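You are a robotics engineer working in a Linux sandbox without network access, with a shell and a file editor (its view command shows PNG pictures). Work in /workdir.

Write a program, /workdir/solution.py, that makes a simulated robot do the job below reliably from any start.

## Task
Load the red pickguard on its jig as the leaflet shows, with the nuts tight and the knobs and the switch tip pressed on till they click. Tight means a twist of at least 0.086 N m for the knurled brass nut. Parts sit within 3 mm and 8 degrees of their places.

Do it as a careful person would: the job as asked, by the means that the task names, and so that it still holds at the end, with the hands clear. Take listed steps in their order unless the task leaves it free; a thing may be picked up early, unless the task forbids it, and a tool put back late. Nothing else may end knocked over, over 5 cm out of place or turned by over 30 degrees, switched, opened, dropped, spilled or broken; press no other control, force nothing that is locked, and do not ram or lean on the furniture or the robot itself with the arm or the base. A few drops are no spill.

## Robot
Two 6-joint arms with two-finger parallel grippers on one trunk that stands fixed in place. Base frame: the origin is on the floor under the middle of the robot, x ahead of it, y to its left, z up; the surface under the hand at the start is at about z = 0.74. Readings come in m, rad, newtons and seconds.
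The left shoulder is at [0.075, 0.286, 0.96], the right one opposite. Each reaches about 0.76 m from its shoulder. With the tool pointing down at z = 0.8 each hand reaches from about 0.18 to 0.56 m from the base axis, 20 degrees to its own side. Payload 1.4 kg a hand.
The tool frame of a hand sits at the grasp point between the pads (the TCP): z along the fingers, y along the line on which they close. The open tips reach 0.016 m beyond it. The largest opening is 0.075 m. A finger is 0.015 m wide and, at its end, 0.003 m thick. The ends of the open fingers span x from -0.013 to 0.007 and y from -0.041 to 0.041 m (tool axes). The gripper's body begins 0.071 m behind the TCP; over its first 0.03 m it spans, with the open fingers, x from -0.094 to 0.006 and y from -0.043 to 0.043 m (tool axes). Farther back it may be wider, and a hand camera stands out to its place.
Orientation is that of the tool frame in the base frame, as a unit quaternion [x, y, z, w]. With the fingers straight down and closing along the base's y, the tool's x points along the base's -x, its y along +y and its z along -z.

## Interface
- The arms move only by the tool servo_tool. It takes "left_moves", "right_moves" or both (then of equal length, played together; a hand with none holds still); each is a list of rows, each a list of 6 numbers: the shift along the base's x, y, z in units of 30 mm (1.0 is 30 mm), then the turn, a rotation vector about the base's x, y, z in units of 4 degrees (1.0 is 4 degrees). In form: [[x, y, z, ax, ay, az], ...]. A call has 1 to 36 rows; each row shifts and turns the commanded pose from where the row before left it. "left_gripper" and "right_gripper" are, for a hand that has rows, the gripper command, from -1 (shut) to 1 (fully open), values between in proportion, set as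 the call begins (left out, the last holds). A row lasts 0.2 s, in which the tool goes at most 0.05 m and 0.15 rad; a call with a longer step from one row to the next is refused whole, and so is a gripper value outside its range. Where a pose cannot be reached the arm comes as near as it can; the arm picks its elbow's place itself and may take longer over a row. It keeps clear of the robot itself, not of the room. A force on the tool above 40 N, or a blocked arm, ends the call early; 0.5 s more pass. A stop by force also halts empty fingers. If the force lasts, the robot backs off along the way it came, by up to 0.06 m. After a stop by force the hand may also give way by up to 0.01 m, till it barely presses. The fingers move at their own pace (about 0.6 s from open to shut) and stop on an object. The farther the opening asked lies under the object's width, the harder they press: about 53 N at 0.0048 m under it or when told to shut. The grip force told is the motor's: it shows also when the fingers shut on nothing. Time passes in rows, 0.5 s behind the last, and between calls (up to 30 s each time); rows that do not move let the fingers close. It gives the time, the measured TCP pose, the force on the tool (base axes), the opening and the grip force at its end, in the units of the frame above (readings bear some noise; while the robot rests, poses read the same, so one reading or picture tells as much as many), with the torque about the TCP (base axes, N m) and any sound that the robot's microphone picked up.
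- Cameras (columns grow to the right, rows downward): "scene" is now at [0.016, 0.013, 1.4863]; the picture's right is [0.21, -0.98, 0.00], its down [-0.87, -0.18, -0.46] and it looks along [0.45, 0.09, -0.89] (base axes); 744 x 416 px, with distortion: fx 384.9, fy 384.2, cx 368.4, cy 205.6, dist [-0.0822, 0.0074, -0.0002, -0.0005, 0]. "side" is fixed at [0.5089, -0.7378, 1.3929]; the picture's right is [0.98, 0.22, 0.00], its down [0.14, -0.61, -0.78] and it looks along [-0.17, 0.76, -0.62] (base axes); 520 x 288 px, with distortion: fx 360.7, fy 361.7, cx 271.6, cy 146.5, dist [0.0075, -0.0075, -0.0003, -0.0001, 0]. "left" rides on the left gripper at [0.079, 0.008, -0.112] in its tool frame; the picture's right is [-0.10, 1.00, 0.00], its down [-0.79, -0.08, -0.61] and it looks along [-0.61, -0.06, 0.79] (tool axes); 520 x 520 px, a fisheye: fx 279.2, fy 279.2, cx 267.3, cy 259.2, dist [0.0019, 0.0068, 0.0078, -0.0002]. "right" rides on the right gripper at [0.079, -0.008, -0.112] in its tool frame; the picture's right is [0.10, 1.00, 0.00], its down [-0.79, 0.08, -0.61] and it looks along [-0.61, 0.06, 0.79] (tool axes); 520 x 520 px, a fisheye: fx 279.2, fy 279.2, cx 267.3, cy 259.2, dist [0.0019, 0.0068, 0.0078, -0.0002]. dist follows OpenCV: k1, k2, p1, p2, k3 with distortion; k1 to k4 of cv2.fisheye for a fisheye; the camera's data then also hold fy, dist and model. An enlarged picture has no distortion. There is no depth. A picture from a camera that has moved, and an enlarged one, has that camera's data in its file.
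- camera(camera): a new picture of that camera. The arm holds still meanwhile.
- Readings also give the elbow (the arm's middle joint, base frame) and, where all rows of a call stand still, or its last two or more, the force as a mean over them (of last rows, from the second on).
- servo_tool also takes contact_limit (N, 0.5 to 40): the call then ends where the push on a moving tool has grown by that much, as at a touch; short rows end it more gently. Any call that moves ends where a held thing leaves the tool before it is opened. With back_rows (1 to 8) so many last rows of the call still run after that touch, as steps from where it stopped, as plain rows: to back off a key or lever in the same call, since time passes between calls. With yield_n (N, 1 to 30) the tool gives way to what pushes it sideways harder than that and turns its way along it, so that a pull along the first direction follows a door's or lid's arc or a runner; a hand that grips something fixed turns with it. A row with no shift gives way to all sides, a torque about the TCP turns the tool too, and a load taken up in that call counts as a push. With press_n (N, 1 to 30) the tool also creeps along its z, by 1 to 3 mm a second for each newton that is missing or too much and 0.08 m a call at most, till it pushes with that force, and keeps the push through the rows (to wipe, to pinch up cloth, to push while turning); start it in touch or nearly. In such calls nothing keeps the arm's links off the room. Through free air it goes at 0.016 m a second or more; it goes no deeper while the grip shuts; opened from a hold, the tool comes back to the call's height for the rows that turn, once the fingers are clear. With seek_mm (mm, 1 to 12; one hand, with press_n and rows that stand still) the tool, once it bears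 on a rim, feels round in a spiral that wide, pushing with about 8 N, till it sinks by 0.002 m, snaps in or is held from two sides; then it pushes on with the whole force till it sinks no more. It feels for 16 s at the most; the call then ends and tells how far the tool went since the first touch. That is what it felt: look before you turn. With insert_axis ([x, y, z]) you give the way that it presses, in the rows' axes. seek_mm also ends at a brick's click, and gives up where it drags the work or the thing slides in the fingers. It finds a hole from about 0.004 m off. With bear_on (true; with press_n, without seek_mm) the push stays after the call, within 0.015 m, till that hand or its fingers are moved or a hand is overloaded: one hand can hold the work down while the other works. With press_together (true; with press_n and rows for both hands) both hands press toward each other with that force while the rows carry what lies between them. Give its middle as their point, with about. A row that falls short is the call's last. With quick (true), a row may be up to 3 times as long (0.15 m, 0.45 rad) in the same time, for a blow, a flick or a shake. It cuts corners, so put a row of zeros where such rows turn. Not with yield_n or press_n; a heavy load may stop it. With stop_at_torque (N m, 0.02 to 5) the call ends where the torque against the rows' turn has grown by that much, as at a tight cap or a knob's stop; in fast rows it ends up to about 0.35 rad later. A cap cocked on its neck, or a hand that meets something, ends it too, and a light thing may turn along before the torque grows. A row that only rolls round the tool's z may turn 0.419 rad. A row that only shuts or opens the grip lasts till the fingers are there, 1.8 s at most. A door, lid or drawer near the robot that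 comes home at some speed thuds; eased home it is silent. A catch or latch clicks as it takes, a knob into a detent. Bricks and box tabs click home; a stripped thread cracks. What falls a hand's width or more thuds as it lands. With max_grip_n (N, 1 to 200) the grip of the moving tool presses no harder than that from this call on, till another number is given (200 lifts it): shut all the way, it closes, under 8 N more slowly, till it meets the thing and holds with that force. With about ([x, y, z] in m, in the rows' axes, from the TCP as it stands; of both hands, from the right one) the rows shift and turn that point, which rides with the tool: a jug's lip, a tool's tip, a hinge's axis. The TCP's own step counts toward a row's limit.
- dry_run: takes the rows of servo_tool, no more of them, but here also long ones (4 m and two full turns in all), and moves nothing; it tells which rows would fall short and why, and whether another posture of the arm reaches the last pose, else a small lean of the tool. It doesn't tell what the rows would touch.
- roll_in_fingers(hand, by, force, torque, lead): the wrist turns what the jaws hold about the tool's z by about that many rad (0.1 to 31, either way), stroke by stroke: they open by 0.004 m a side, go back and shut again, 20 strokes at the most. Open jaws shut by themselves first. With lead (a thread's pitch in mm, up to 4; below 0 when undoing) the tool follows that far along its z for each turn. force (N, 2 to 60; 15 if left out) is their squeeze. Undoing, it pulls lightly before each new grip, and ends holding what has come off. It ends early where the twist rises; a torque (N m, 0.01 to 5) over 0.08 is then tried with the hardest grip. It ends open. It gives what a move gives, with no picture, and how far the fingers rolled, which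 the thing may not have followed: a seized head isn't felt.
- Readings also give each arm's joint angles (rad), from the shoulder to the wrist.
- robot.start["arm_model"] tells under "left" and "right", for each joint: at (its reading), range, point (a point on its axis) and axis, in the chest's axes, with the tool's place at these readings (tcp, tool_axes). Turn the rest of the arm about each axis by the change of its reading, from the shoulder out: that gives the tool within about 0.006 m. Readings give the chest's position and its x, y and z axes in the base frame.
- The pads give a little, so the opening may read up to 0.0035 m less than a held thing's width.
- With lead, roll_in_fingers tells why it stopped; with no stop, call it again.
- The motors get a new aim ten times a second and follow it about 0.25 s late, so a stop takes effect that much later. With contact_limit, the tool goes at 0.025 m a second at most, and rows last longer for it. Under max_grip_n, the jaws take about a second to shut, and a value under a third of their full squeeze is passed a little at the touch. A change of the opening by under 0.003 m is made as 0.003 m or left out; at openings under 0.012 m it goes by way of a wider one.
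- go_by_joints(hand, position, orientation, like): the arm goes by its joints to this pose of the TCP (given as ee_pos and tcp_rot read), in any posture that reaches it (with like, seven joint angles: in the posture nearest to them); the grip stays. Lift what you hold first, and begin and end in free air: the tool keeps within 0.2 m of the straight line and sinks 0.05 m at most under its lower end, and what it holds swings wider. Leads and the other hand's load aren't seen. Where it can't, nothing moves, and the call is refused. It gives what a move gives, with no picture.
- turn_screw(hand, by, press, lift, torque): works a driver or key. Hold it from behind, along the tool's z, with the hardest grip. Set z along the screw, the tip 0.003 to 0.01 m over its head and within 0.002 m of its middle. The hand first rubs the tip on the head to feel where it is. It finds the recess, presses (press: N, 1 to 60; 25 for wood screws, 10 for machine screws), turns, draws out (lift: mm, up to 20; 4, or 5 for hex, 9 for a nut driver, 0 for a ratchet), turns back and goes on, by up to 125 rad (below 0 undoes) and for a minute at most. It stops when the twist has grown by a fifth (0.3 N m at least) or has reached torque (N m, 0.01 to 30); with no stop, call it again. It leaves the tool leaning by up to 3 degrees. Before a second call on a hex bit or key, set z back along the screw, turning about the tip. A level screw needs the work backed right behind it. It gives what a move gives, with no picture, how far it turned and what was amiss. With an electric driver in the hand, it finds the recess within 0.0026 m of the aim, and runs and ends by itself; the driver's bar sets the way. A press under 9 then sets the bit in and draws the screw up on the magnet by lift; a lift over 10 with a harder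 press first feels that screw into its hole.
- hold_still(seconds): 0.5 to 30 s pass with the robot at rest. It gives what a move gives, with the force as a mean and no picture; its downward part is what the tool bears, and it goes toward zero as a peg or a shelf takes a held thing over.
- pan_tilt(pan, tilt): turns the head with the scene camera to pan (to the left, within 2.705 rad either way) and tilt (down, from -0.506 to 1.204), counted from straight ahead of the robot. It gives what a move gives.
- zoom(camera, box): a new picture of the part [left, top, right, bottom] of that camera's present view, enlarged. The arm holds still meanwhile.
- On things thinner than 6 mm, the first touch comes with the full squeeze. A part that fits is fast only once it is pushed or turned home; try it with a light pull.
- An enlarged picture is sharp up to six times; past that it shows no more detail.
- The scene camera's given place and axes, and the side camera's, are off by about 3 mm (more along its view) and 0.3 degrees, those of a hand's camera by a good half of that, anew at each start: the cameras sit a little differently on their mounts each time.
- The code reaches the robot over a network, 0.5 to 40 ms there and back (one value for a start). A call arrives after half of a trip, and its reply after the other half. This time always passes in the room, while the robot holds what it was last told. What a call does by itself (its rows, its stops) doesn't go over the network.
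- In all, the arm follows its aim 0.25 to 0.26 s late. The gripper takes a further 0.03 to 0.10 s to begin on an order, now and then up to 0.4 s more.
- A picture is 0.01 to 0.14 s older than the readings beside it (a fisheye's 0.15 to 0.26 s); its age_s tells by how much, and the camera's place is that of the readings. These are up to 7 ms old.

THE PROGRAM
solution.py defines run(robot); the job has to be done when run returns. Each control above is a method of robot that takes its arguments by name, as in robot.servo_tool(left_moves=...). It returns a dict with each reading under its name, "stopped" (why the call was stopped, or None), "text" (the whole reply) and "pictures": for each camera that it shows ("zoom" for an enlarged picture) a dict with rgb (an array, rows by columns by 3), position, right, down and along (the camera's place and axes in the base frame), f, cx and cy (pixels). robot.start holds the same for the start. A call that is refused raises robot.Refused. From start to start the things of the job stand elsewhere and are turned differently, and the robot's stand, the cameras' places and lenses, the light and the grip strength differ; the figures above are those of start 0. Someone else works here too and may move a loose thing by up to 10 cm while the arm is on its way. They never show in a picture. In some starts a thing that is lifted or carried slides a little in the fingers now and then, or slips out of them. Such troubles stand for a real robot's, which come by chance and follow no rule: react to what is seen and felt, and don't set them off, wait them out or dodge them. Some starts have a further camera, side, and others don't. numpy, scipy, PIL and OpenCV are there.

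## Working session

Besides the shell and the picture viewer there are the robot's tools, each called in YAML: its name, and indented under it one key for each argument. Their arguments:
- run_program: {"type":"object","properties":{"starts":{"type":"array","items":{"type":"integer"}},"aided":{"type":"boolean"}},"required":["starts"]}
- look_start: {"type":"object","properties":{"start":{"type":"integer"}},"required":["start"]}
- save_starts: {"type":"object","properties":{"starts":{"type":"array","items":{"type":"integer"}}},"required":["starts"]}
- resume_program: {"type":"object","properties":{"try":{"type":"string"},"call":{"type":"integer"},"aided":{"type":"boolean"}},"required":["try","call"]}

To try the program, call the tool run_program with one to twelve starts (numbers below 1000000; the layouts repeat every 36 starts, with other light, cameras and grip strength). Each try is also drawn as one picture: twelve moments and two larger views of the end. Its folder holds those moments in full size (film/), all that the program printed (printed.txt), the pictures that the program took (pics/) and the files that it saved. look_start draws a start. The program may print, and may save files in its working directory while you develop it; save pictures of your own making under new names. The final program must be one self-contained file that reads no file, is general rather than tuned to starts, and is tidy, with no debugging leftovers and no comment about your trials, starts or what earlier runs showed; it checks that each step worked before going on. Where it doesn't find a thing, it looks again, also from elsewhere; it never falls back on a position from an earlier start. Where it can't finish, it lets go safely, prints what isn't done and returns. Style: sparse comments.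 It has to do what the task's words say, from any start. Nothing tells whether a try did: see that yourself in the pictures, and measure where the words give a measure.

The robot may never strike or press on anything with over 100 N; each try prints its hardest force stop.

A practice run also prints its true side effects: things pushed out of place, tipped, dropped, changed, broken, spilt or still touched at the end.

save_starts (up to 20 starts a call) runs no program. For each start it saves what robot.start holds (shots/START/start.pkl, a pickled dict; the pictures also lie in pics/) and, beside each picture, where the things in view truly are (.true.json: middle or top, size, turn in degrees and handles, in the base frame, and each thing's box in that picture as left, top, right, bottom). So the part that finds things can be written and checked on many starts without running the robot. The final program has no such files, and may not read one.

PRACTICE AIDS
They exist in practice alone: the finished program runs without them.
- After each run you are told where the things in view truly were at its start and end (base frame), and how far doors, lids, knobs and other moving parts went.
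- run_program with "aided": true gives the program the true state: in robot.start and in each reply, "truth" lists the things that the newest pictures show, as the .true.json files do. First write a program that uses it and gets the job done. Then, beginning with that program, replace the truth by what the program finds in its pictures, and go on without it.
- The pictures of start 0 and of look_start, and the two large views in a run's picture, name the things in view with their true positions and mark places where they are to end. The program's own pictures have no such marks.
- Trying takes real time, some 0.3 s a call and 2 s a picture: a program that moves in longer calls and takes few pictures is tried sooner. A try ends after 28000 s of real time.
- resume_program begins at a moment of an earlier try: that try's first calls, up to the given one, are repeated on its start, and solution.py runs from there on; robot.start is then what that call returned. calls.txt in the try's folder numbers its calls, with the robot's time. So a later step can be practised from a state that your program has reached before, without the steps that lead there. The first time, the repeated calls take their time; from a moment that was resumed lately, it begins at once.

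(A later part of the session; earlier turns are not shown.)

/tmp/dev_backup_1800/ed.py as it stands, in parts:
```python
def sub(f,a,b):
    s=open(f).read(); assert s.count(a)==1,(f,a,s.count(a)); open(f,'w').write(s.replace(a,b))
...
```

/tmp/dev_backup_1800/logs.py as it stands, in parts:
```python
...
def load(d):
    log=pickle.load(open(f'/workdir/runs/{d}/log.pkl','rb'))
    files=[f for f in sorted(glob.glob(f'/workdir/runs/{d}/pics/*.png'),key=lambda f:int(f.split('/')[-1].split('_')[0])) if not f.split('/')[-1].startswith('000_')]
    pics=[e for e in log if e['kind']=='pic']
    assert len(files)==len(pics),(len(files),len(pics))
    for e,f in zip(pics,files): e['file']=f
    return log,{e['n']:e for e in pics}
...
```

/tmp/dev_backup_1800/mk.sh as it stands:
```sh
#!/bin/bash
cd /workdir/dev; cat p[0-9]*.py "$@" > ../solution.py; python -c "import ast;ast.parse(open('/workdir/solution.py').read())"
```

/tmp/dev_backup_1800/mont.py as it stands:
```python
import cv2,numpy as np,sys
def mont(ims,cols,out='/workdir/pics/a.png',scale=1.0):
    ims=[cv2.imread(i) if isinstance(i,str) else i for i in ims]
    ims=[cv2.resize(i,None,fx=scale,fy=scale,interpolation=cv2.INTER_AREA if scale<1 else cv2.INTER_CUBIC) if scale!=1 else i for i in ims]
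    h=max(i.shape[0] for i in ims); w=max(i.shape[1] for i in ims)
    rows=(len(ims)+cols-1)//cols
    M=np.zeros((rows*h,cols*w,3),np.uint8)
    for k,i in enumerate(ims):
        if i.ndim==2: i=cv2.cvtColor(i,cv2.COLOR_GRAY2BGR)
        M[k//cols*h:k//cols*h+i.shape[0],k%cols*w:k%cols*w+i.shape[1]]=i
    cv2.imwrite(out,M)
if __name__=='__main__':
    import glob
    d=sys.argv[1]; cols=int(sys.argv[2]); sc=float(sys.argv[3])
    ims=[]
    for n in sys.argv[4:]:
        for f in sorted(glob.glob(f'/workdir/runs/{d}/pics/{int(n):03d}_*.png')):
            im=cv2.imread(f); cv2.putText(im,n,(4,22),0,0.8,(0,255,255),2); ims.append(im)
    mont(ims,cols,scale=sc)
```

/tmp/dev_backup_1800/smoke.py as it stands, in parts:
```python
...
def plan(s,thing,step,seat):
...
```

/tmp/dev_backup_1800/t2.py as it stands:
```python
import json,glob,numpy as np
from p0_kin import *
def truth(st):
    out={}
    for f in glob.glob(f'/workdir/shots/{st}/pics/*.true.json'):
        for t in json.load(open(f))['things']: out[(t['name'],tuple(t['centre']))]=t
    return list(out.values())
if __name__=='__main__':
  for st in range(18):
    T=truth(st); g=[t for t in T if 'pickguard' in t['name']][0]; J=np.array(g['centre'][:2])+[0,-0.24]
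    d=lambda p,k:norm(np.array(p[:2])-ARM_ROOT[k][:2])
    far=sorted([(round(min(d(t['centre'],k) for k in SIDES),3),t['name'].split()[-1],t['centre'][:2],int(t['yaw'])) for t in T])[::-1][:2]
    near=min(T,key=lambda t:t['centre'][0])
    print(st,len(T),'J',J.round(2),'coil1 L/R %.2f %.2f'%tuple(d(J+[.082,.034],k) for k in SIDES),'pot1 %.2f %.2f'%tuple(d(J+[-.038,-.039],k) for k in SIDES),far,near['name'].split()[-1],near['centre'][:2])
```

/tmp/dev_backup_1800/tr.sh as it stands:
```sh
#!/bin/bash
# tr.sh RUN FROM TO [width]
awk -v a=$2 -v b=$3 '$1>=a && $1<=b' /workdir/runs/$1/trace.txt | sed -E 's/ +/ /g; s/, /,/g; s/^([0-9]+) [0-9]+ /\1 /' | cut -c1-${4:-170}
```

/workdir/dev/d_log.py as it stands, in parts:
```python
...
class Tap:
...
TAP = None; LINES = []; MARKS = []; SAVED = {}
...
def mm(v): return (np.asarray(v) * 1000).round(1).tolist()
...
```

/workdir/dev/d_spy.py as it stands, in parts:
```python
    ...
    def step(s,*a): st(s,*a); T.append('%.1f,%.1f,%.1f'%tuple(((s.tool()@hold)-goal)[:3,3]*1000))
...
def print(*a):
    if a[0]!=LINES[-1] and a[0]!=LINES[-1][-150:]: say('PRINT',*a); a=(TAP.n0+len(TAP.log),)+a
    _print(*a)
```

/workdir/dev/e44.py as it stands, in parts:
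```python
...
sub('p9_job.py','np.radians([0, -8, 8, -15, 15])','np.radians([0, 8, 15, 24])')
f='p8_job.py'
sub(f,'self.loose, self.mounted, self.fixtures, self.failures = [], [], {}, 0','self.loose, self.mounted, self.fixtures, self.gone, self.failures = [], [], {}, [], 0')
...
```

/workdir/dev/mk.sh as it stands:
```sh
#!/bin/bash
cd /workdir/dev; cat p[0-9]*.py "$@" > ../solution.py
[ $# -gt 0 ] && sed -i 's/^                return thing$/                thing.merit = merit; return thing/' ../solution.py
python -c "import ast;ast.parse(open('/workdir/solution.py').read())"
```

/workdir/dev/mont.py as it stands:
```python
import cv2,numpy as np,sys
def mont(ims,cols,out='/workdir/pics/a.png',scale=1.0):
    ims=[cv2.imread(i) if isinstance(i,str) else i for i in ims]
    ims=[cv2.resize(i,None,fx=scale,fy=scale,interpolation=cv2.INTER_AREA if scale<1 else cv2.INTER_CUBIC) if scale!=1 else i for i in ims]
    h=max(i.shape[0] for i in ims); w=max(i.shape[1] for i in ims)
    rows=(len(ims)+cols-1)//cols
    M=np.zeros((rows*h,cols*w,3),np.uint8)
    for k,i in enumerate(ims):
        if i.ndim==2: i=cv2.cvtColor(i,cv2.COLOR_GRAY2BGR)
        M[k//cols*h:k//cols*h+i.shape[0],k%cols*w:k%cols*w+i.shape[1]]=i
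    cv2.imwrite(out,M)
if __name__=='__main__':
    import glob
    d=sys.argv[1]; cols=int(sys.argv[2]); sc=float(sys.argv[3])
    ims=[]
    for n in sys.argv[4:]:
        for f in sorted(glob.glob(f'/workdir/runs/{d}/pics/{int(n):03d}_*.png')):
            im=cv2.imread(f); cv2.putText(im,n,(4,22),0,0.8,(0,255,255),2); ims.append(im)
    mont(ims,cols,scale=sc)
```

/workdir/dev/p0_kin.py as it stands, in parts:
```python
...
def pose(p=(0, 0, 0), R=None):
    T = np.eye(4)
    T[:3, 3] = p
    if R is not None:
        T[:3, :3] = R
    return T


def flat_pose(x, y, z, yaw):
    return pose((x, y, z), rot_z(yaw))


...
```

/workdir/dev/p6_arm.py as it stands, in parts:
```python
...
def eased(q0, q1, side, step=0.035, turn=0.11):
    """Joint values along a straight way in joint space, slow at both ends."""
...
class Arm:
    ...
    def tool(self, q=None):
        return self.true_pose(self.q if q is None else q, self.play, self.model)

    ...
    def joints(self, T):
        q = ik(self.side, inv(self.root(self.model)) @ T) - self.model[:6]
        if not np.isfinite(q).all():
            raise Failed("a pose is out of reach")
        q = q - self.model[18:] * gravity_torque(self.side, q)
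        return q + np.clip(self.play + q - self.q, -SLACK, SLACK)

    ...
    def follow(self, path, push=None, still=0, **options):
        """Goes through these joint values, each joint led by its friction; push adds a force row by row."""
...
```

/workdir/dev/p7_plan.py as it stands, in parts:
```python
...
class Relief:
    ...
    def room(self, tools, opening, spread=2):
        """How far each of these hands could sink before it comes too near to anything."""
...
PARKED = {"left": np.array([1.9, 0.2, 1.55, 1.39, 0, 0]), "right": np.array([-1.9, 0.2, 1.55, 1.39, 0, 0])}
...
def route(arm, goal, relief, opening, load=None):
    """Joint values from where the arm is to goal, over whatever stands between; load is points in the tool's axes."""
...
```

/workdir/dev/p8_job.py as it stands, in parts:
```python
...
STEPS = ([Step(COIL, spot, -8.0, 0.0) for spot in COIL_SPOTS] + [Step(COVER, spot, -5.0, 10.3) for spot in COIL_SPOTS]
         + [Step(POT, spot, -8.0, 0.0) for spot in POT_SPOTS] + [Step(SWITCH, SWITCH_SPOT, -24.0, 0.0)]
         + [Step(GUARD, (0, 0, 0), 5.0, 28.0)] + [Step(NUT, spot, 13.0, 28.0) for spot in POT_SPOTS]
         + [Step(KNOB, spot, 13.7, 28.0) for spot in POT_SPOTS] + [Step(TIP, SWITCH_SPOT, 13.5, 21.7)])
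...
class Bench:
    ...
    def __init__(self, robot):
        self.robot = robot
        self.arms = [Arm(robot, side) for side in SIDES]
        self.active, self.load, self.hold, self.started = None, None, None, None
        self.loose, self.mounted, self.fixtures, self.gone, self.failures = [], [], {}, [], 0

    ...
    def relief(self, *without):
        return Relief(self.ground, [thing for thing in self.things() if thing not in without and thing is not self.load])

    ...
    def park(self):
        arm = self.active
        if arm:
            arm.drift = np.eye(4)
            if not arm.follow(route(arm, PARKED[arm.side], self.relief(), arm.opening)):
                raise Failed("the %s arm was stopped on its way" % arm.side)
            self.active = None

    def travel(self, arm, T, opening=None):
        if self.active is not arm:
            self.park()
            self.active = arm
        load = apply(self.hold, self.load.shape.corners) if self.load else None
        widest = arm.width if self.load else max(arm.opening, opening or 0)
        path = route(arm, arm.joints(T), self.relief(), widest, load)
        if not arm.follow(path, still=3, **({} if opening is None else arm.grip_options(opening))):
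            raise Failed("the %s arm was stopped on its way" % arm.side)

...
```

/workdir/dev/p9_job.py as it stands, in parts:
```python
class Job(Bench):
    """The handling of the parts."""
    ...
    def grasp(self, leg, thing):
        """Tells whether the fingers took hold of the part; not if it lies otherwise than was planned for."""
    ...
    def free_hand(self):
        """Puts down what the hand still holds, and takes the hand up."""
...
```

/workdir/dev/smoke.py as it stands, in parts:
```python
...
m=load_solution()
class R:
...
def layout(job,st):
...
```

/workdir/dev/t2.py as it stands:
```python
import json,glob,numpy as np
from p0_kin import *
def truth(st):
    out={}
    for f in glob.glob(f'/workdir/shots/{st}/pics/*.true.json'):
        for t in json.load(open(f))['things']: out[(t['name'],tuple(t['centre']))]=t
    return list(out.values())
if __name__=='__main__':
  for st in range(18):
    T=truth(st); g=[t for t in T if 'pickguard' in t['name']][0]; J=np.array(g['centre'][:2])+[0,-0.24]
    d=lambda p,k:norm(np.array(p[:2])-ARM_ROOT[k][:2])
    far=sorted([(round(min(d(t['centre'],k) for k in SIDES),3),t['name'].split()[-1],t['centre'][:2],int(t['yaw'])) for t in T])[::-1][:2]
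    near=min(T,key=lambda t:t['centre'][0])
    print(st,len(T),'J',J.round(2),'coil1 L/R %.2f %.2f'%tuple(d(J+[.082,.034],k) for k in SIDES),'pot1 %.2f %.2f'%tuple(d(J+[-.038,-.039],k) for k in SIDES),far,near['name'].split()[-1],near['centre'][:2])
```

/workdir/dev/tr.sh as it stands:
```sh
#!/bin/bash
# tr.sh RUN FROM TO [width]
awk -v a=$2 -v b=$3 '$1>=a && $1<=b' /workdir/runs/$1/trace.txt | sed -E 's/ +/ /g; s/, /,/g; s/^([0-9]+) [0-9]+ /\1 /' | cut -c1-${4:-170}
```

```bash
cd /workdir/dev; cat > t42.py <<'E'
from smoke import *
st=11; m.TAP=m.Tap(R(st)); m.TAP._r.screw=False; m.LINES.append(''); job=m.Job(m.TAP)
for arm in job.arms: arm.follow(m.eased(arm.q,m.PARKED[arm.side],arm.side))
layout(job,st)
job.loose=[t for t in job.loose if t.name not in ('coil','cover')]
pot=max([t for t in job.loose if t.name=='pot'],key=lambda t:t.pose[0,3]); step=m.STEPS[6]
seat=job.jig.pose@m.flat_pose(step.spot[0]*m.MM,step.spot[1]*m.MM,step.seat*m.MM,np.radians(step.spot[2]))
leg=job.plan(pot,step,seat); arm=leg.arm; m.TAP._r.width=0.001
try: job.grasp(leg,pot)
except m.Failed as e: print(e)
job.free_hand(); print(arm.q.round(2).tolist(), m.mm(arm.tool()[:3,3]), arm.opening)
rel=job.relief()
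T=arm.tool()
print([m.mm(rel.room(T[None],arm.opening,s)[0]) for s in (1,2,4,8)])
try: job.park(); print('ok')
except m.Failed as e: print(e)
E
python t42.py; python smoke.py 11 | tail -5
```

```text
the fingers did not close on the pot
[0.18, 1.2, 0.93, 0.03, 0.42, 0.27] [710.2, -120.7, 806.9] 0.012
[32.6, 31.1, 16.7, -47.0]
ok

== 11
coiR-0> coiL-0 coiL32 coiR32>!! (i)coiL-0 covL12 covL42 covR32 potL-0 potR-0 potR59>!! (i)potL-0 swiL-0 picL-0 nutL-0 nutR-0 nutR-0 knoR-22 knoR-0 knoR-0 (i)lyiL50 (i)swiL-0 
sim 1389 cpu 78 calls 599
```

```bash
cd /workdir/dev; python - <<'E'
from ed import *
sub('p8_job.py','''            arm.drift = np.eye(4)
            if not arm.follow(route(arm, PARKED[arm.side], self.relief(), arm.opening)):
                raise''','''            arm.drift = np.eye(4)
            try:
                path = route(arm, PARKED[arm.side], self.relief(), arm.opening)
            except Failed:
                arm.follow(self.way_back)
                path = route(arm, PARKED[arm.side], self.relief(), arm.opening)
            if not arm.follow(path):
                raise''')
sub('p8_job.py','''        path = route(arm, arm.joints(T), self.relief(), widest, load)
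''','''        path = route(arm, arm.joints(T), self.relief(), widest, load)
        self.way_back = path[::-1] + [arm.q]
''')
sub('p8_job.py','''        self.active, self.load, self.hold, self.started = None, None, None, None
''','''        self.active, self.load, self.hold, self.started, self.way_back = None, None, None, None, []
''')
E
./mk.sh d_log.py d_spy.py d_x9.py
```

```text
(no output)
```

run_program:
  starts: [17,11,2,0,6]

```text
start 17: the program ran to its end; ended at 373 s after 155 calls; force stops 0; side effects: none; picture: runs/033_start17/film.png
truly, at the start (base frame, m): red pickguard middle [0.522, 0.432, 0.763], turned -90.0 degrees; bare single coil middle [0.651, -0.033, 0.749], turned -96.0 degrees; cream coil cover middle [0.644, -0.161, 0.749], turned -113.0 degrees; new potentiometer middle [0.531, -0.139, 0.758], turned -131.0 degrees; bare single coil middle [0.576, -0.045, 0.749], turned -5.0 degrees; cream coil cover middle [0.577, -0.169, 0.749], turned -88.0 degrees; new potentiometer middle [0.459, 0.019, 0.758], turned -45.0 degrees; bare single coil middle [0.777, -0.084, 0.749], turned 121.0 degrees; cream coil cover middle [0.472, -0.177, 0.749], turned 73.0 degrees; new potentiometer middle [0.579, 0.017, 0.758], turned 59.0 degrees; green blade switch middle [0.343, 0.502, 0.763], turned 96.0 degrees; knurled brass nut middle [0.322, -0.141, 0.742], turned 20.0 degrees; chrome dome knob middle [0.313, -0.052, 0.749], turned 47.0 degrees; chrome dome knob middle [0.433, -0.113, 0.749], turned -94.0 degrees; knurled brass nut middle [0.407, 0.028, 0.742], turned -18.0 degrees; chrome dome knob middle [0.431, -0.072, 0.749], turned -27.0 degrees
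truly, at the end (base frame, m): red pickguard middle [0.522, 0.432, 0.763], turned -90.0 degrees; bare single coil middle [0.651, -0.033, 0.749], turned -96.0 degrees; cream coil cover middle [0.332, 0.072, 0.749], turned -120.0 degrees; new potentiometer middle [0.523, -0.134, 0.758], turned -136.0 degrees; bare single coil middle [0.576, -0.045, 0.749], turned -5.0 degrees; cream coil cover middle [0.305, 0.077, 0.749], turned -98.0 degrees; new potentiometer middle [0.459, 0.019, 0.758], turned -45.0 degrees; bare single coil middle [0.777, -0.084, 0.749], turned 121.0 degrees; cream coil cover middle [0.472, -0.177, 0.749], turned 73.0 degrees; new potentiometer middle [0.579, 0.017, 0.758], turned 59.0 degrees; green blade switch middle [0.343, 0.502, 0.763], turned 96.0 degrees; knurled brass nut middle [0.403, -0.166, 0.742], turned 19.0 degrees; chrome dome knob middle [0.313, -0.052, 0.749], turned 47.0 degrees; chrome dome knob middle [0.433, -0.113, 0.749], turned -94.0 degrees; knurled brass nut middle [0.407, 0.028, 0.742], turned -18.0 degrees; chrome dome knob middle [0.431, -0.072, 0.749], turned -27.0 degrees
53 slide coil [775.1, -84.0]
70 FAILED slide the coil is not where it was
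80   to [672.2, -114.9]
80 fetch cover [556.0, -180.3] 1.29838420645341
97   to [331.1, 72.9]
124   now switch tip
124 stands switch tip
145 FAILED nut the nut is not where it was
155 373 real 343 cpu 88

start 11: the program ran to its end; ended at 307 s after 115 calls; force stops 0; side effects: none; picture: runs/033_start11/film.png
truly, at the start (base frame, m): red pickguard middle [0.436, 0.378, 0.763], turned -89.0 degrees; bare single coil middle [0.535, -0.015, 0.749], turned -26.0 degrees; cream coil cover middle [0.602, -0.132, 0.749], turned 6.0 degrees; new potentiometer middle [0.232, 0.159, 0.758], turned 31.0 degrees; bare single coil middle [0.501, -0.202, 0.749], turned -141.0 degrees; cream coil cover middle [0.395, -0.071, 0.749], turned -19.0 degrees; new potentiometer middle [0.235, 0.07, 0.758], turned 34.0 degrees; bare single coil middle [0.602, -0.21, 0.749], turned -78.0 degrees; cream coil cover middle [0.422, -0.219, 0.749], turned -82.0 degrees; new potentiometer middle [0.716, -0.118, 0.758], turned -111.0 degrees; green blade switch middle [0.257, 0.311, 0.763], turned 64.0 degrees; knurled brass nut middle [0.469, -0.093, 0.742], turned -36.0 degrees; chrome dome knob middle [0.377, -0.149, 0.749], turned 151.0 degrees; knurled brass nut middle [0.237, 0.225, 0.742], turned 139.0 degrees; chrome dome knob middle [0.209, -0.145, 0.749], turned -103.0 degrees; knurled brass nut middle [0.345, -0.188, 0.742], turned -77.0 degrees
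truly, at the end (base frame, m): red pickguard middle [0.436, 0.378, 0.763], turned -89.0 degrees; bare single coil middle [0.535, -0.015, 0.749], turned -26.0 degrees; cream coil cover middle [0.602, -0.132, 0.749], turned 6.0 degrees; new potentiometer middle [0.232, 0.159, 0.758], turned 31.0 degrees; bare single coil middle [0.501, -0.202, 0.749], turned -141.0 degrees; cream coil cover middle [0.395, -0.071, 0.749], turned -19.0 degrees; new potentiometer middle [0.235, 0.07, 0.758], turned 34.0 degrees; bare single coil middle [0.446, -0.023, 0.749], turned -59.0 degrees; cream coil cover middle [0.422, -0.219, 0.749], turned -82.0 degrees; new potentiometer middle [0.716, -0.118, 0.758], turned -111.0 degrees; green blade switch middle [0.257, 0.311, 0.763], turned 64.0 degrees; knurled brass nut middle [0.469, -0.093, 0.742], turned -36.0 degrees; chrome dome knob middle [0.377, -0.149, 0.749], turned 151.0 degrees; knurled brass nut middle [0.237, 0.225, 0.742], turned 139.0 degrees; chrome dome knob middle [0.209, -0.145, 0.749], turned -103.0 degrees; knurled brass nut middle [0.317, -0.222, 0.742], turned -35.0 degrees
57 fetch coil [601.3, -211.9] 2.2261362994403715
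76   to [445.8, -25.0]
81 FAILED tip the switch tip is not where it was
114   now nut
114 stands nut
115 307 real 291 cpu 82

start 2: the program ran to its end; ended at 321 s after 131 calls; force stops 0; side effects: none; picture: runs/033_start2/film.png
truly, at the start (base frame, m): red pickguard middle [0.461, 0.425, 0.763], turned -85.0 degrees; bare single coil middle [0.565, 0.009, 0.749], turned -112.0 degrees; cream coil cover middle [0.74, -0.095, 0.749], turned 71.0 degrees; new potentiometer middle [0.275, 0.084, 0.758], turned -39.0 degrees; bare single coil middle [0.545, -0.102, 0.749], turned 164.0 degrees; cream coil cover middle [0.395, -0.191, 0.749], turned 0.0 degrees; new potentiometer middle [0.66, -0.087, 0.758], turned -77.0 degrees; bare single coil middle [0.482, -0.004, 0.749], turned -87.0 degrees; cream coil cover middle [0.534, -0.186, 0.749], turned 167.0 degrees; new potentiometer middle [0.362, -0.04, 0.758], turned 126.0 degrees; green blade switch middle [0.315, 0.485, 0.763], turned -85.0 degrees; knurled brass nut middle [0.425, 0.028, 0.742], turned -96.0 degrees; chrome dome knob middle [0.451, -0.078, 0.749], turned -75.0 degrees; knurled brass nut middle [0.288, 0.19, 0.742], turned 142.0 degrees; chrome dome knob middle [0.352, -0.098, 0.749], turned 168.0 degrees; knurled brass nut middle [0.381, 0.005, 0.742], turned -125.0 degrees
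truly, at the end (base frame, m): red pickguard middle [0.461, 0.425, 0.763], turned -85.0 degrees; bare single coil middle [0.565, 0.009, 0.749], turned -112.0 degrees; cream coil cover middle [0.671, -0.134, 0.749], turned 72.0 degrees; new potentiometer middle [0.275, 0.084, 0.758], turned -39.0 degrees; bare single coil middle [0.545, -0.102, 0.749], turned 164.0 degrees; cream coil cover middle [0.395, -0.191, 0.749], turned 0.0 degrees; new potentiometer middle [0.66, -0.087, 0.758], turned -77.0 degrees; bare single coil middle [0.482, -0.004, 0.749], turned -87.0 degrees; cream coil cover middle [0.534, -0.186, 0.749], turned 167.0 degrees; new potentiometer middle [0.362, -0.04, 0.758], turned 126.0 degrees; green blade switch middle [0.315, 0.485, 0.763], turned -85.0 degrees; chrome dome knob middle [0.451, -0.078, 0.749], turned -75.0 degrees; knurled brass nut middle [0.288, 0.19, 0.742], turned 142.0 degrees; chrome dome knob middle [0.352, -0.098, 0.749], turned 168.0 degrees; knurled brass nut middle [0.284, 0.325, 0.742], turned -145.0 degrees; chrome dome knob middle [0.425, -0.144, 0.749], turned 152.0 degrees
55 slide cover [739.7, -95.6]
67   to [667.8, -145.7]
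92   now switch tip
92 stands switch tip
114   now lying nut
130   now nut
130 stands nut
131 321 real 289 cpu 64

start 0: the program ran to its end; ended at 276 s after 115 calls; force stops 0; side effects: none; picture: runs/033_start0/film.png
truly, at the start (base frame, m): red pickguard middle [0.336, 0.334, 0.763], turned -89.0 degrees; bare single coil middle [0.489, -0.122, 0.749], turned -69.0 degrees; cream coil cover middle [0.674, -0.242, 0.749], turned 7.0 degrees; new potentiometer middle [0.387, -0.071, 0.758], turned 92.0 degrees; bare single coil middle [0.433, -0.094, 0.749], turned -97.0 degrees; cream coil cover middle [0.468, -0.241, 0.749], turned -102.0 degrees; new potentiometer middle [0.18, -0.272, 0.758], turned -175.0 degrees; bare single coil middle [0.295, -0.294, 0.749], turned 91.0 degrees; cream coil cover middle [0.355, -0.145, 0.749], turned -92.0 degrees; new potentiometer middle [0.402, -0.261, 0.758], turned -156.0 degrees; green blade switch middle [0.195, 0.403, 0.763], turned -89.0 degrees; knurled brass nut middle [0.251, -0.253, 0.742], turned -164.0 degrees; chrome dome knob middle [0.316, -0.182, 0.749], turned -19.0 degrees; knurled brass nut middle [0.194, -0.032, 0.742], turned 162.0 degrees; chrome dome knob middle [0.25, -0.186, 0.749], turned -86.0 degrees; knurled brass nut middle [0.17, -0.149, 0.742], turned 170.0 degrees
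truly, at the end (base frame, m): red pickguard middle [0.336, 0.334, 0.763], turned -89.0 degrees; bare single coil middle [0.489, -0.122, 0.749], turned -69.0 degrees; cream coil cover middle [0.674, -0.242, 0.749], turned 7.0 degrees; new potentiometer middle [0.387, -0.071, 0.758], turned 92.0 degrees; bare single coil middle [0.433, -0.094, 0.749], turned -97.0 degrees; cream coil cover middle [0.468, -0.241, 0.749], turned -102.0 degrees; new potentiometer middle [0.18, -0.272, 0.758], turned -175.0 degrees; bare single coil middle [0.295, -0.294, 0.749], turned 91.0 degrees; cream coil cover middle [0.355, -0.145, 0.749], turned -92.0 degrees; new potentiometer middle [0.402, -0.261, 0.758], turned -156.0 degrees; green blade switch middle [0.195, 0.403, 0.763], turned -89.0 degrees; knurled brass nut middle [0.251, -0.253, 0.742], turned -164.0 degrees; chrome dome knob middle [0.316, -0.182, 0.749], turned -19.0 degrees; knurled brass nut middle [0.194, -0.032, 0.742], turned 162.0 degrees; chrome dome knob middle [0.25, -0.186, 0.749], turned -86.0 degrees; knurled brass nut middle [0.17, -0.149, 0.742], turned 170.0 degrees
100   now switch tip
100 stands switch tip
103 FAILED nut the nut is out of reach
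115 276 real 298 cpu 86

start 6: the program ran to its end; ended at 280 s after 115 calls; force stops 0; side effects: none; picture: runs/033_start6/film.png
truly, at the start (base frame, m): red pickguard middle [0.422, 0.332, 0.763], turned -90.0 degrees; bare single coil middle [0.538, -0.105, 0.749], turned -90.0 degrees; cream coil cover middle [0.623, -0.239, 0.749], turned -86.0 degrees; new potentiometer middle [0.353, -0.122, 0.758], turned 93.0 degrees; bare single coil middle [0.571, -0.225, 0.749], turned -115.0 degrees; cream coil cover middle [0.487, -0.245, 0.749], turned -109.0 degrees; new potentiometer middle [0.384, -0.293, 0.758], turned 117.0 degrees; bare single coil middle [0.46, -0.121, 0.749], turned 29.0 degrees; cream coil cover middle [0.314, -0.289, 0.749], turned 105.0 degrees; new potentiometer middle [0.281, -0.044, 0.758], turned 49.0 degrees; green blade switch middle [0.216, 0.121, 0.763], turned -69.0 degrees; knurled brass nut middle [0.384, -0.215, 0.742], turned -79.0 degrees; chrome dome knob middle [0.418, -0.232, 0.749], turned -14.0 degrees; knurled brass nut middle [0.214, -0.066, 0.742], turned 53.0 degrees; chrome dome knob middle [0.315, -0.181, 0.749], turned -102.0 degrees; knurled brass nut middle [0.433, -0.188, 0.742], turned 137.0 degrees
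truly, at the end (base frame, m): red pickguard middle [0.422, 0.332, 0.763], turned -90.0 degrees; bare single coil middle [0.538, -0.105, 0.749], turned -90.0 degrees; cream coil cover middle [0.623, -0.239, 0.749], turned -86.0 degrees; new potentiometer middle [0.353, -0.122, 0.758], turned 93.0 degrees; bare single coil middle [0.571, -0.225, 0.749], turned -115.0 degrees; cream coil cover middle [0.487, -0.245, 0.749], turned -109.0 degrees; new potentiometer middle [0.384, -0.293, 0.758], turned 117.0 degrees; bare single coil middle [0.46, -0.121, 0.749], turned 29.0 degrees; cream coil cover middle [0.314, -0.289, 0.749], turned 105.0 degrees; new potentiometer middle [0.281, -0.044, 0.758], turned 49.0 degrees; green blade switch middle [0.216, 0.121, 0.763], turned -69.0 degrees; knurled brass nut middle [0.405, -0.212, 0.742], turned -104.0 degrees; chrome dome knob middle [0.418, -0.232, 0.749], turned -14.0 degrees; knurled brass nut middle [0.214, -0.066, 0.742], turned 53.0 degrees; chrome dome knob middle [0.315, -0.181, 0.749], turned -102.0 degrees; knurled brass nut middle [0.433, -0.188, 0.742], turned 137.0 degrees
94   now switch tip
94 stands switch tip
101 FAILED nut the fingers did not close on the nut
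115 280 real 278 cpu 88
```

```bash
cd /workdir/dev; ./tr.sh 033_start17 50 100 200 | grep -v 'fit find\|fit rate' | head -70
```

```text
51 fit fit_mounted sup 0.82 n 387 [-0.5,0.3,0.7] [-0.2,0.0,0.0]
51 calibrate (0) 0.57 [8,-11,-1,4,-46,-41,-2,4,-4,-1,-16,1,-3,0,5,2,0,0,0,1,1,7,14,0]
53 fit fit_mounted sup 0.79 n 399 [0.4,-0.8,0.1] [-0.0,-0.1,-0.1]
53 calibrate (0) 0.62 [10,-10,1,3,-46,-43,-2,4,-4,-1,-18,2,-3,0,5,2,-1,0,0,1,1,6,13,0]
53 look_round (0) pickgua(523,434,761|-0) coil(649,-32,740|84) coil(775,-84,740|121) coil(575,-44,740|175) cover(642,-160,740|67) cover(470,-176,740|72) cover(575,-168,740|92) switch(343,503,740|96) p
53 PRINT slide coil [775.1,-84.0]
53 TEST slide
56 fit match sup 0.31 n 238 [1.6,-1.1,1.2] [-0.2,-0.1,-4.0]
56 fit match sup 0.78 n 243 [-3.5,2.4,1.8] [-0.1,-0.4,0.1]
57 move (1) [-1.7,-0.6,-2.6] [0.1,-0.1,0.2]
63 settle (6) err 1.7 at [1.7,0.4,5.2] [1.3,-3.7,0.2]
64 ! servo_tool stopped in row 4 (right hand): the arm was blocked (hand on something outside); the commanded pose is now the measured one
67 move (1) [-0.9,-0.0,-0.8] [-0.1,0.4,0.1]
70 fit match sup 0.09 n 240 [-0.6,0.0,-0.0] [0.0,-0.0,-0.6]
70 fit match sup 0.12 n 225 [-0.2,0.3,-0.0] [0.0,0.0,0.2]
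70 fit match sup 0.11 n 229 [-0.1,0.1,-0.1] [-0.0,-0.0,0.3]
70 fit match sup 0.11 n 206 [0.7,0.6,0.0] [0.0,0.0,-0.2]
70 fit match sup 0.10 n 180 [0.0,0.3,0.0] [-0.0,-0.0,0.1]
70 fit match sup 0.11 n 221 [0.5,-0.9,-0.0] [0.0,-0.0,0.4]
70 fit match sup 0.11 n 173 [0.6,0.8,0.0] [-0.0,-0.0,0.6]
70 fit match sup 0.11 n 174 [0.3,0.6,0.1] [-0.0,-0.0,1.2]
70 PRINT FAILED slide the coil is not where it was
80 survey (9) jig [521.9,185.8,770.0] pickgua(523,434,761|-0) coil(649,-32,740|84) coil(775,-84,740|121) coil(575,-44,740|175) cover(470,-176,740|72) cover(556,-180,740|65) cover(528,-178,740|87) swit
80 PRINT to [672.2,-114.9]
80 PRINT fetch cover [556.0,-180.3] 1.29838420645341
80 TEST fetch
80 PICK cover right [556.0,-180.3,740.0] w 18.4 lean 22 via [331.9,75.8]
83 fit match sup 0.82 n 150 [0.8,1.3,1.5] [0.0,-0.1,0.3]
83 fit match sup 0.82 n 150 [-0.1,-1.2,1.5] [0.0,-0.1,0.3]
84 move (1) [0.1,-0.5,-1.2] [-0.2,0.3,0.1]
85 move (1) [-2.3,-0.7,-1.4] [-0.1,0.5,0.0]
86 settle (1) err 0.2 at [-0.1,-0.2,-0.3] [-0.0,0.0,0.0]
87 grip (1) 17.7
88 move (1) [-0.0,0.4,-0.3] [0.0,0.1,0.2]
89 fit see_held sup 0.73 n 140 [-0.2,0.6,0.7] [0.1,-0.1,0.4]
91 move (1) [-1.3,-2.7,-1.5] [-0.3,0.2,0.1]
94 grip (1) 28.5
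95 move (1) [-0.7,-1.1,-0.4] [-0.0,-0.1,0.1]
97 fit match sup 0.88 n 132 [-0.1,-1.2,-0.9] [0.0,0.0,-0.2]
97 fit match sup 0.88 n 132 [0.3,-0.4,-0.9] [-0.0,0.0,-0.2]
97 fit match sup 0.88 n 132 [-0.5,-0.0,-0.9] [-0.0,0.0,-4.9]
97 fit match sup 0.19 n 148 [0.1,-0.5,-0.1] [0.0,-0.0,0.6]
97 fit match sup 0.61 n 88 [0.2,-0.7,2.1] [-0.0,-0.0,-0.1]
97 fit match sup 0.60 n 88 [0.5,0.1,2.1] [-0.0,-0.0,-0.1]
97 fit match sup 0.62 n 88 [0.4,-0.0,2.3] [0.0,0.0,-1.2]
97 fit match sup 0.62 n 88 [0.3,-0.1,2.2] [0.0,0.0,0.7]
97 inspect (2) cover [331.1,72.9,739.1] 60
97 PRINT to [331.1,72.9]
97 TEST tip
99 fit match sup 0.48 n 46 [-1.8,-0.9,0.1] [0.0,-0.0,-1.1]
99 fit match sup 0.59 n 46 [-0.1,-0.3,0.1] [-0.0,0.0,0.3]
99 fit match sup 0.59 n 46 [-0.1,-0.3,0.1] [-0.0,0.0,-2.1]
99 fit match sup 0.48 n 46 [-0.3,-0.4,0.1] [0.0,-0.0,-1.1]
99 fit match sup 0.18 n 38 [0.2,0.1,-0.0] [0.0,0.0,0.0]
99 fit match sup 0.38 n 38 [0.5,-0.1,-0.0] [0.0,0.0,0.0]
99 inspect (2) lying switch tip [308.9,178.7,740.1] -147
99 PICK lying switch tip left [308.9,178.7,740.1] w 11.8 lean -22 final
```

```bash
cd /workdir/dev; cat t26.py; cat fake.py | head -60; cat tr.sh
```

```text
from fake import *
from mont import mont
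import cv2
ims=[]
for run,c in [a.split(':') for a in sys.argv[2:]]:
    sheet(run,[int(c)],1,int(sys.argv[1]),'/workdir/pics/t.png'); ims.append(cv2.imread('/workdir/pics/t.png'))
mont(ims,min(4,len(ims)),'/workdir/pics/a.png')
# kinematic stand-in that only checks that the code runs (pictures come from a logged run or are blank)
import pickle,sys,glob,cv2,numpy as np,importlib.util
def load_solution(path='/workdir/solution.py'):
    spec=importlib.util.spec_from_file_location('sol',path); m=importlib.util.module_from_spec(spec); sys.modules['sol']=m; spec.loader.exec_module(m); return m
class Diverged(BaseException): pass
class Replay:
    fake=True
    class Refused(Exception): pass
    def __init__(s,run):
        s.d=pickle.load(open(f'/workdir/runs/{run}/log.pkl','rb')); s.start=s.d['start']; s.i=0
        s.files=[f for f in sorted(glob.glob(f'/workdir/runs/{run}/pics/*.png'),key=lambda f:int(f.split('/')[-1].split('_')[0])) if not f.split('/')[-1].startswith('000_')]
        s.pic={}; k=0
        n=sum(len(r['pictures']) for _,_,r in s.d['log']); k=len(s.files)-n
        for i,(name,kw,r) in enumerate(s.d['log']):
            for c in r['pictures']: s.pic[i+1]=s.files[k]; k+=1
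    def __getattr__(s,name):
        def call(**kw):
            if s.i>=len(s.d['log']) or s.d['log'][s.i][0]!=name: raise Diverged(f'call {s.i+1}: {name}')
            r=dict(s.d['log'][s.i][2]); s.i+=1
            r['pictures']={c:dict(p,rgb=cv2.imread(s.pic[s.i])[:,:,::-1]) for c,p in r['pictures'].items()}
            return r
        return call
def sheet(run,calls,cols=4,size=460,out='/workdir/pics/a.png',marks=True):
    from mont import mont
    R=Replay(run); ims=[]
    for c in calls:
        c=min(R.pic,key=lambda k:abs(k-c-0.1)); im=cv2.imread(R.pic[c]); k=size/im.shape[1]; im=cv2.resize(im,None,fx=k,fy=k,interpolation=cv2.INTER_AREA if k<1 else cv2.INTER_CUBIC)
        for j,(n,who,uv) in enumerate([m for m in R.d['marks'] if m[0]==c and marks]):
            for u in (uv+0.5)*k-0.5:
                if abs(u).max()<3000: cv2.circle(im,(int(u[0]*16),int(u[1]*16)),11,[(0,255,0),(255,0,255),(0,0,255),(255,255,0)][j%4],-1,cv2.LINE_AA,4)
        cv2.putText(im,str(c),(4,22),0,0.7,(0,255,255),2); ims.append(im)
    mont(ims,min(cols,len(ims)),out)
if __name__=='__main__':
    if sys.argv[1]=='replay':
        m=load_solution(); m.run(Replay(sys.argv[2])); open('/workdir/pics/trace.txt','w').write('\n'.join(m.LINES)+'\n')
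    else: sheet(sys.argv[1],[int(x) for x in sys.argv[4:]],int(sys.argv[2]),int(sys.argv[3]))
#!/bin/bash
# tr.sh RUN FROM TO [width]
awk -v a=$2 -v b=$3 '$1>=a && $1<=b' /workdir/runs/$1/trace.txt | sed -E 's/ +/ /g; s/, /,/g; s/^([0-9]+) [0-9]+ /\1 /' | cut -c1-${4:-170}
```

```bash
cd /workdir/dev; python t26.py 440 033_start17:56 033_start17:70 033_start11:81 033_start17:145 033_start6:97 033_start6:99 033_start6:101 033_start0:102; python - <<'E'
import pickle
d=pickle.load(open('/workdir/runs/033_start17/log.pkl','rb'))
for i in range(56,67):
    n,kw,r=d['log'][i]; print(i+1,n,len(kw.get('right_moves',[])),r.get('right_ee_pos'),r.get('right_ft_force'),r.get('right_joint angles'),r.get('stopped'))
E
```

```text
57 servo_tool 5 [0.7507, -0.0726, 0.7702] [-1.8, -0.4, 0.2] [0.291, 1.449, 0.0, 0.834, -0.269, 1.716, 1.522] None
58 servo_tool 1 [0.75, -0.073, 0.7697] [1.7, 1.1, -0.4] [0.291, 1.447, 0.0, 0.855, -0.304, 1.716, 1.522] None
59 servo_tool 1 [0.7526, -0.0704, 0.7778] [0.3, 0.1, -0.5] [0.293, 1.449, 0.0, 0.864, -0.36, 1.717, 1.522] None
60 servo_tool 1 [0.7549, -0.071, 0.7816] [-2.4, -0.7, 0.9] [0.291, 1.452, 0.0, 0.862, -0.384, 1.717, 1.522] None
61 servo_tool 1 [0.7539, -0.0706, 0.7781] [-1.1, 0.0, 0.7] [0.293, 1.456, 0.0, 0.86, -0.375, 1.717, 1.524] None
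62 servo_tool 1 [0.7538, -0.071, 0.7764] [-1.5, -0.9, 0.7] [0.291, 1.457, 0.0, 0.859, -0.374, 1.716, 1.522] None
63 servo_tool 1 [0.7533, -0.0711, 0.7757] [-2.7, -0.2, 0.7] [0.293, 1.457, 0.0, 0.859, -0.368, 1.716, 1.524] None
64 servo_tool 4 [0.7556, -0.0704, 0.7733] [-0.6, 0.3, -0.4] [0.293, 1.471, 0.0, 0.791, -0.264, 1.724, 1.529] stopped in row 4 (right hand): the arm was blocked (hand on something outside); the commanded pose is now the measured one
65 go_by_joints 0 [0.7553, -0.0703, 0.773] [0.0, -0.3, -0.4] [0.295, 1.471, 0.0, 0.791, -0.26, 1.724, 1.529] None
66 servo_tool 29 [0.6465, -0.1003, 0.7481] [2.1, 1.0, 5.3] [0.304, 1.122, 0.0, 1.627, -0.663, 1.742, 1.504] None
67 servo_tool 6 [0.6465, -0.1014, 0.7763] [0.4, 0.3, -1.4] [0.302, 1.035, 0.0, 1.655, -0.599, 1.738, 1.506] None
```

View /workdir/pics/a.png

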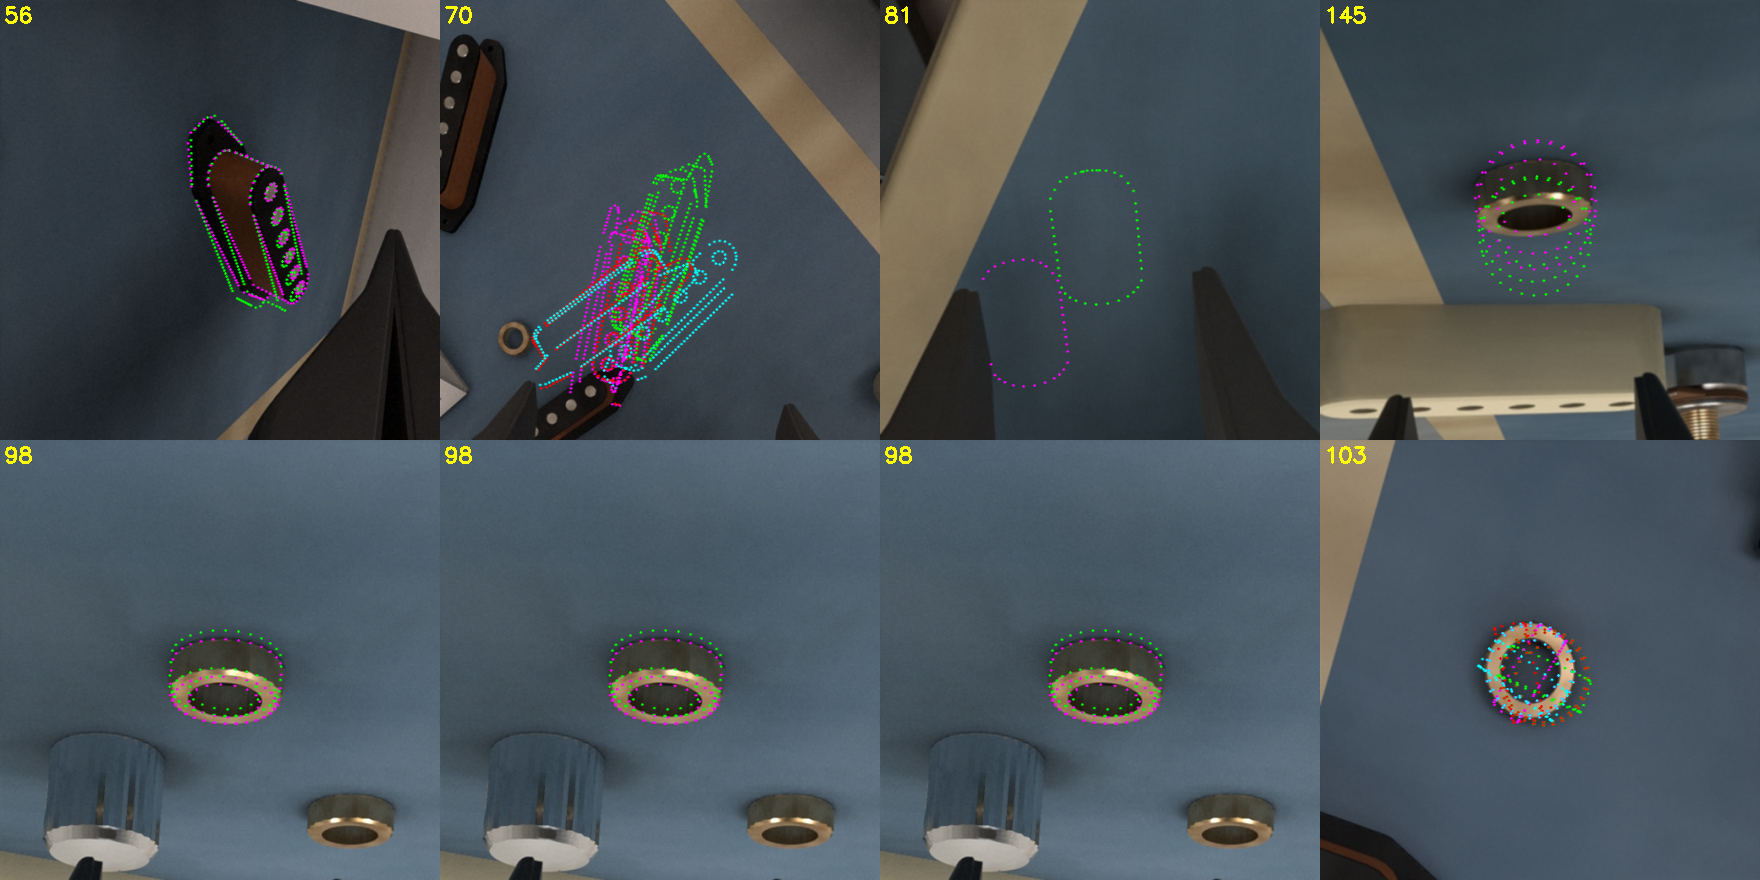

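```bash
cd /workdir/runs/033_start17; ls film; cat calls.txt | sed -n '54,68p' | cut -c1-150
```

```text
00_0s.png
01_13s.png
02_38s.png
03_66s.png
04_91s.png
05_115s.png
06_149s.png
07_177s.png
08_229s.png
09_283s.png
10_349s.png
11_373s.png
54 130.7 s servo_tool
55 134.4 s servo_tool
56 134.4 s zoom
57 136.1 s servo_tool
58 136.8 s servo_tool
59 137.5 s servo_tool
60 138.2 s servo_tool
61 138.9 s servo_tool
62 139.7 s servo_tool
63 140.4 s servo_tool
64 142.4 s servo_tool
65 143.1 s go_by_joints
66 149.5 s servo_tool
67 151.2 s servo_tool
68 160.8 s servo_tool
```

View /workdir/runs/033_start17/film.png

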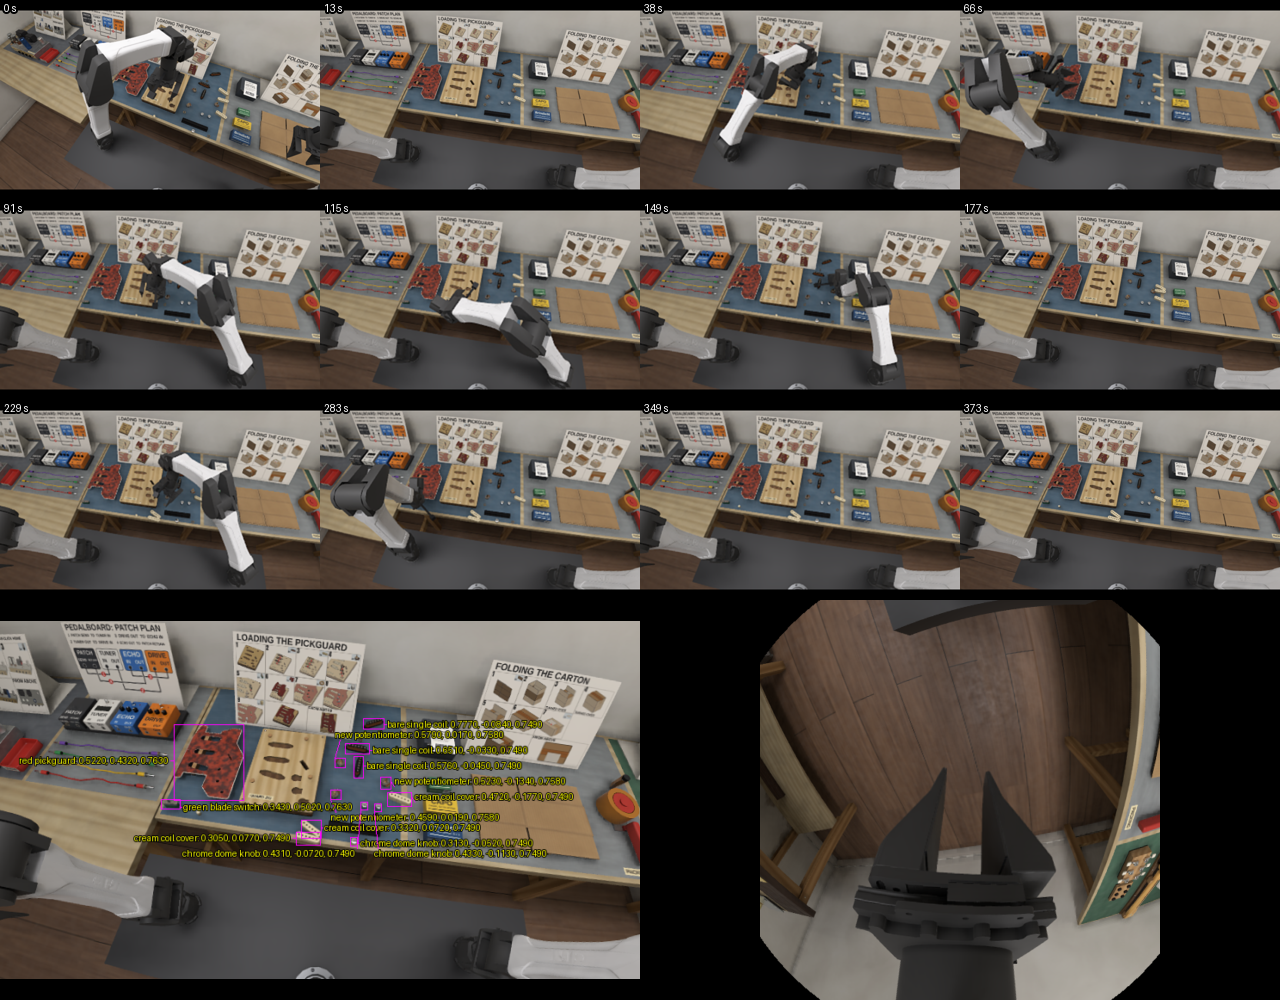

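```bash
cd /workdir/dev; ./tr.sh 033_start17 99 155 170 | grep -v 'fit find\|fit rate\|fit match\| move ' | head -70; ./tr.sh 033_start17 80 80 900 | grep survey
```

```text
99 inspect (2) lying switch tip [308.9,178.7,740.1] -147
99 PICK lying switch tip left [308.9,178.7,740.1] w 11.8 lean -22 final
112 settle (6) err 3.0 at [-1.5,2.6,0.6] [0.3,-0.6,0.6]
113 grip (1) 10.9
115 fit see_held sup 0.30 n 17 [0.4,0.3,-0.0] [0.1,-0.1,0.0]
121 grip (1) 21.7
124 inspect (2) switch tip [330.4,411.7,740.2] 61
124 stand_up (9) STOOD
124 PRINT now switch tip
124 PRINT stands switch tip
124 TEST nut
126 inspect (2) lying nut [314.0,-141.9,740.0] 180
126 PICK lying nut right [314.0,-141.9,740.0] w 15.0 lean -0 via [401.9,-164.2]
132 settle (0) err 0.6 at [-0.5,-0.3,0.0] [0.2,0.0,0.1]
133 grip (1) 14.9
135 fit see_held sup 0.34 n 54 [0.0,-0.0,0.1] [-0.0,0.4,-0.1]
140 grip (1) 25.7
141 PICK lying nut left [402.9,-164.8,740.0] w 15.0 lean 50 final
145 PRINT FAILED nut the nut is not where it was
155 survey (9) jig [521.9,185.8,770.0] pickgua(523,434,761|-0) coil(649,-32,740|84) coil(775,-84,740|121) coil(575,-44,740|175) cover(470,-176,740|72) cover(331,74,740|60
155 real 343 cpu 88
80 survey (9) jig [521.9,185.8,770.0] pickgua(523,434,761|-0) coil(649,-32,740|84) coil(775,-84,740|121) coil(575,-44,740|175) cover(470,-176,740|72) cover(556,-180,740|65) cover(528,-178,740|87) switch(343,503,740|96) pot(576,15,740|57) pot(455,22,740|-42) pot(524,-131,740|-128) knob(431,-112,740|0) knob(429,-71,740|0) knob(311,-50,740|-0) nut(406,29,740|-0) nut(320,-139,740|-0) nut(692,-42,740|0) lying s(311,180,740|34) stand(523,434,761|-0) leaflet(700,203,740|-2) bar(351,-50,740|90) MISSING []
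```

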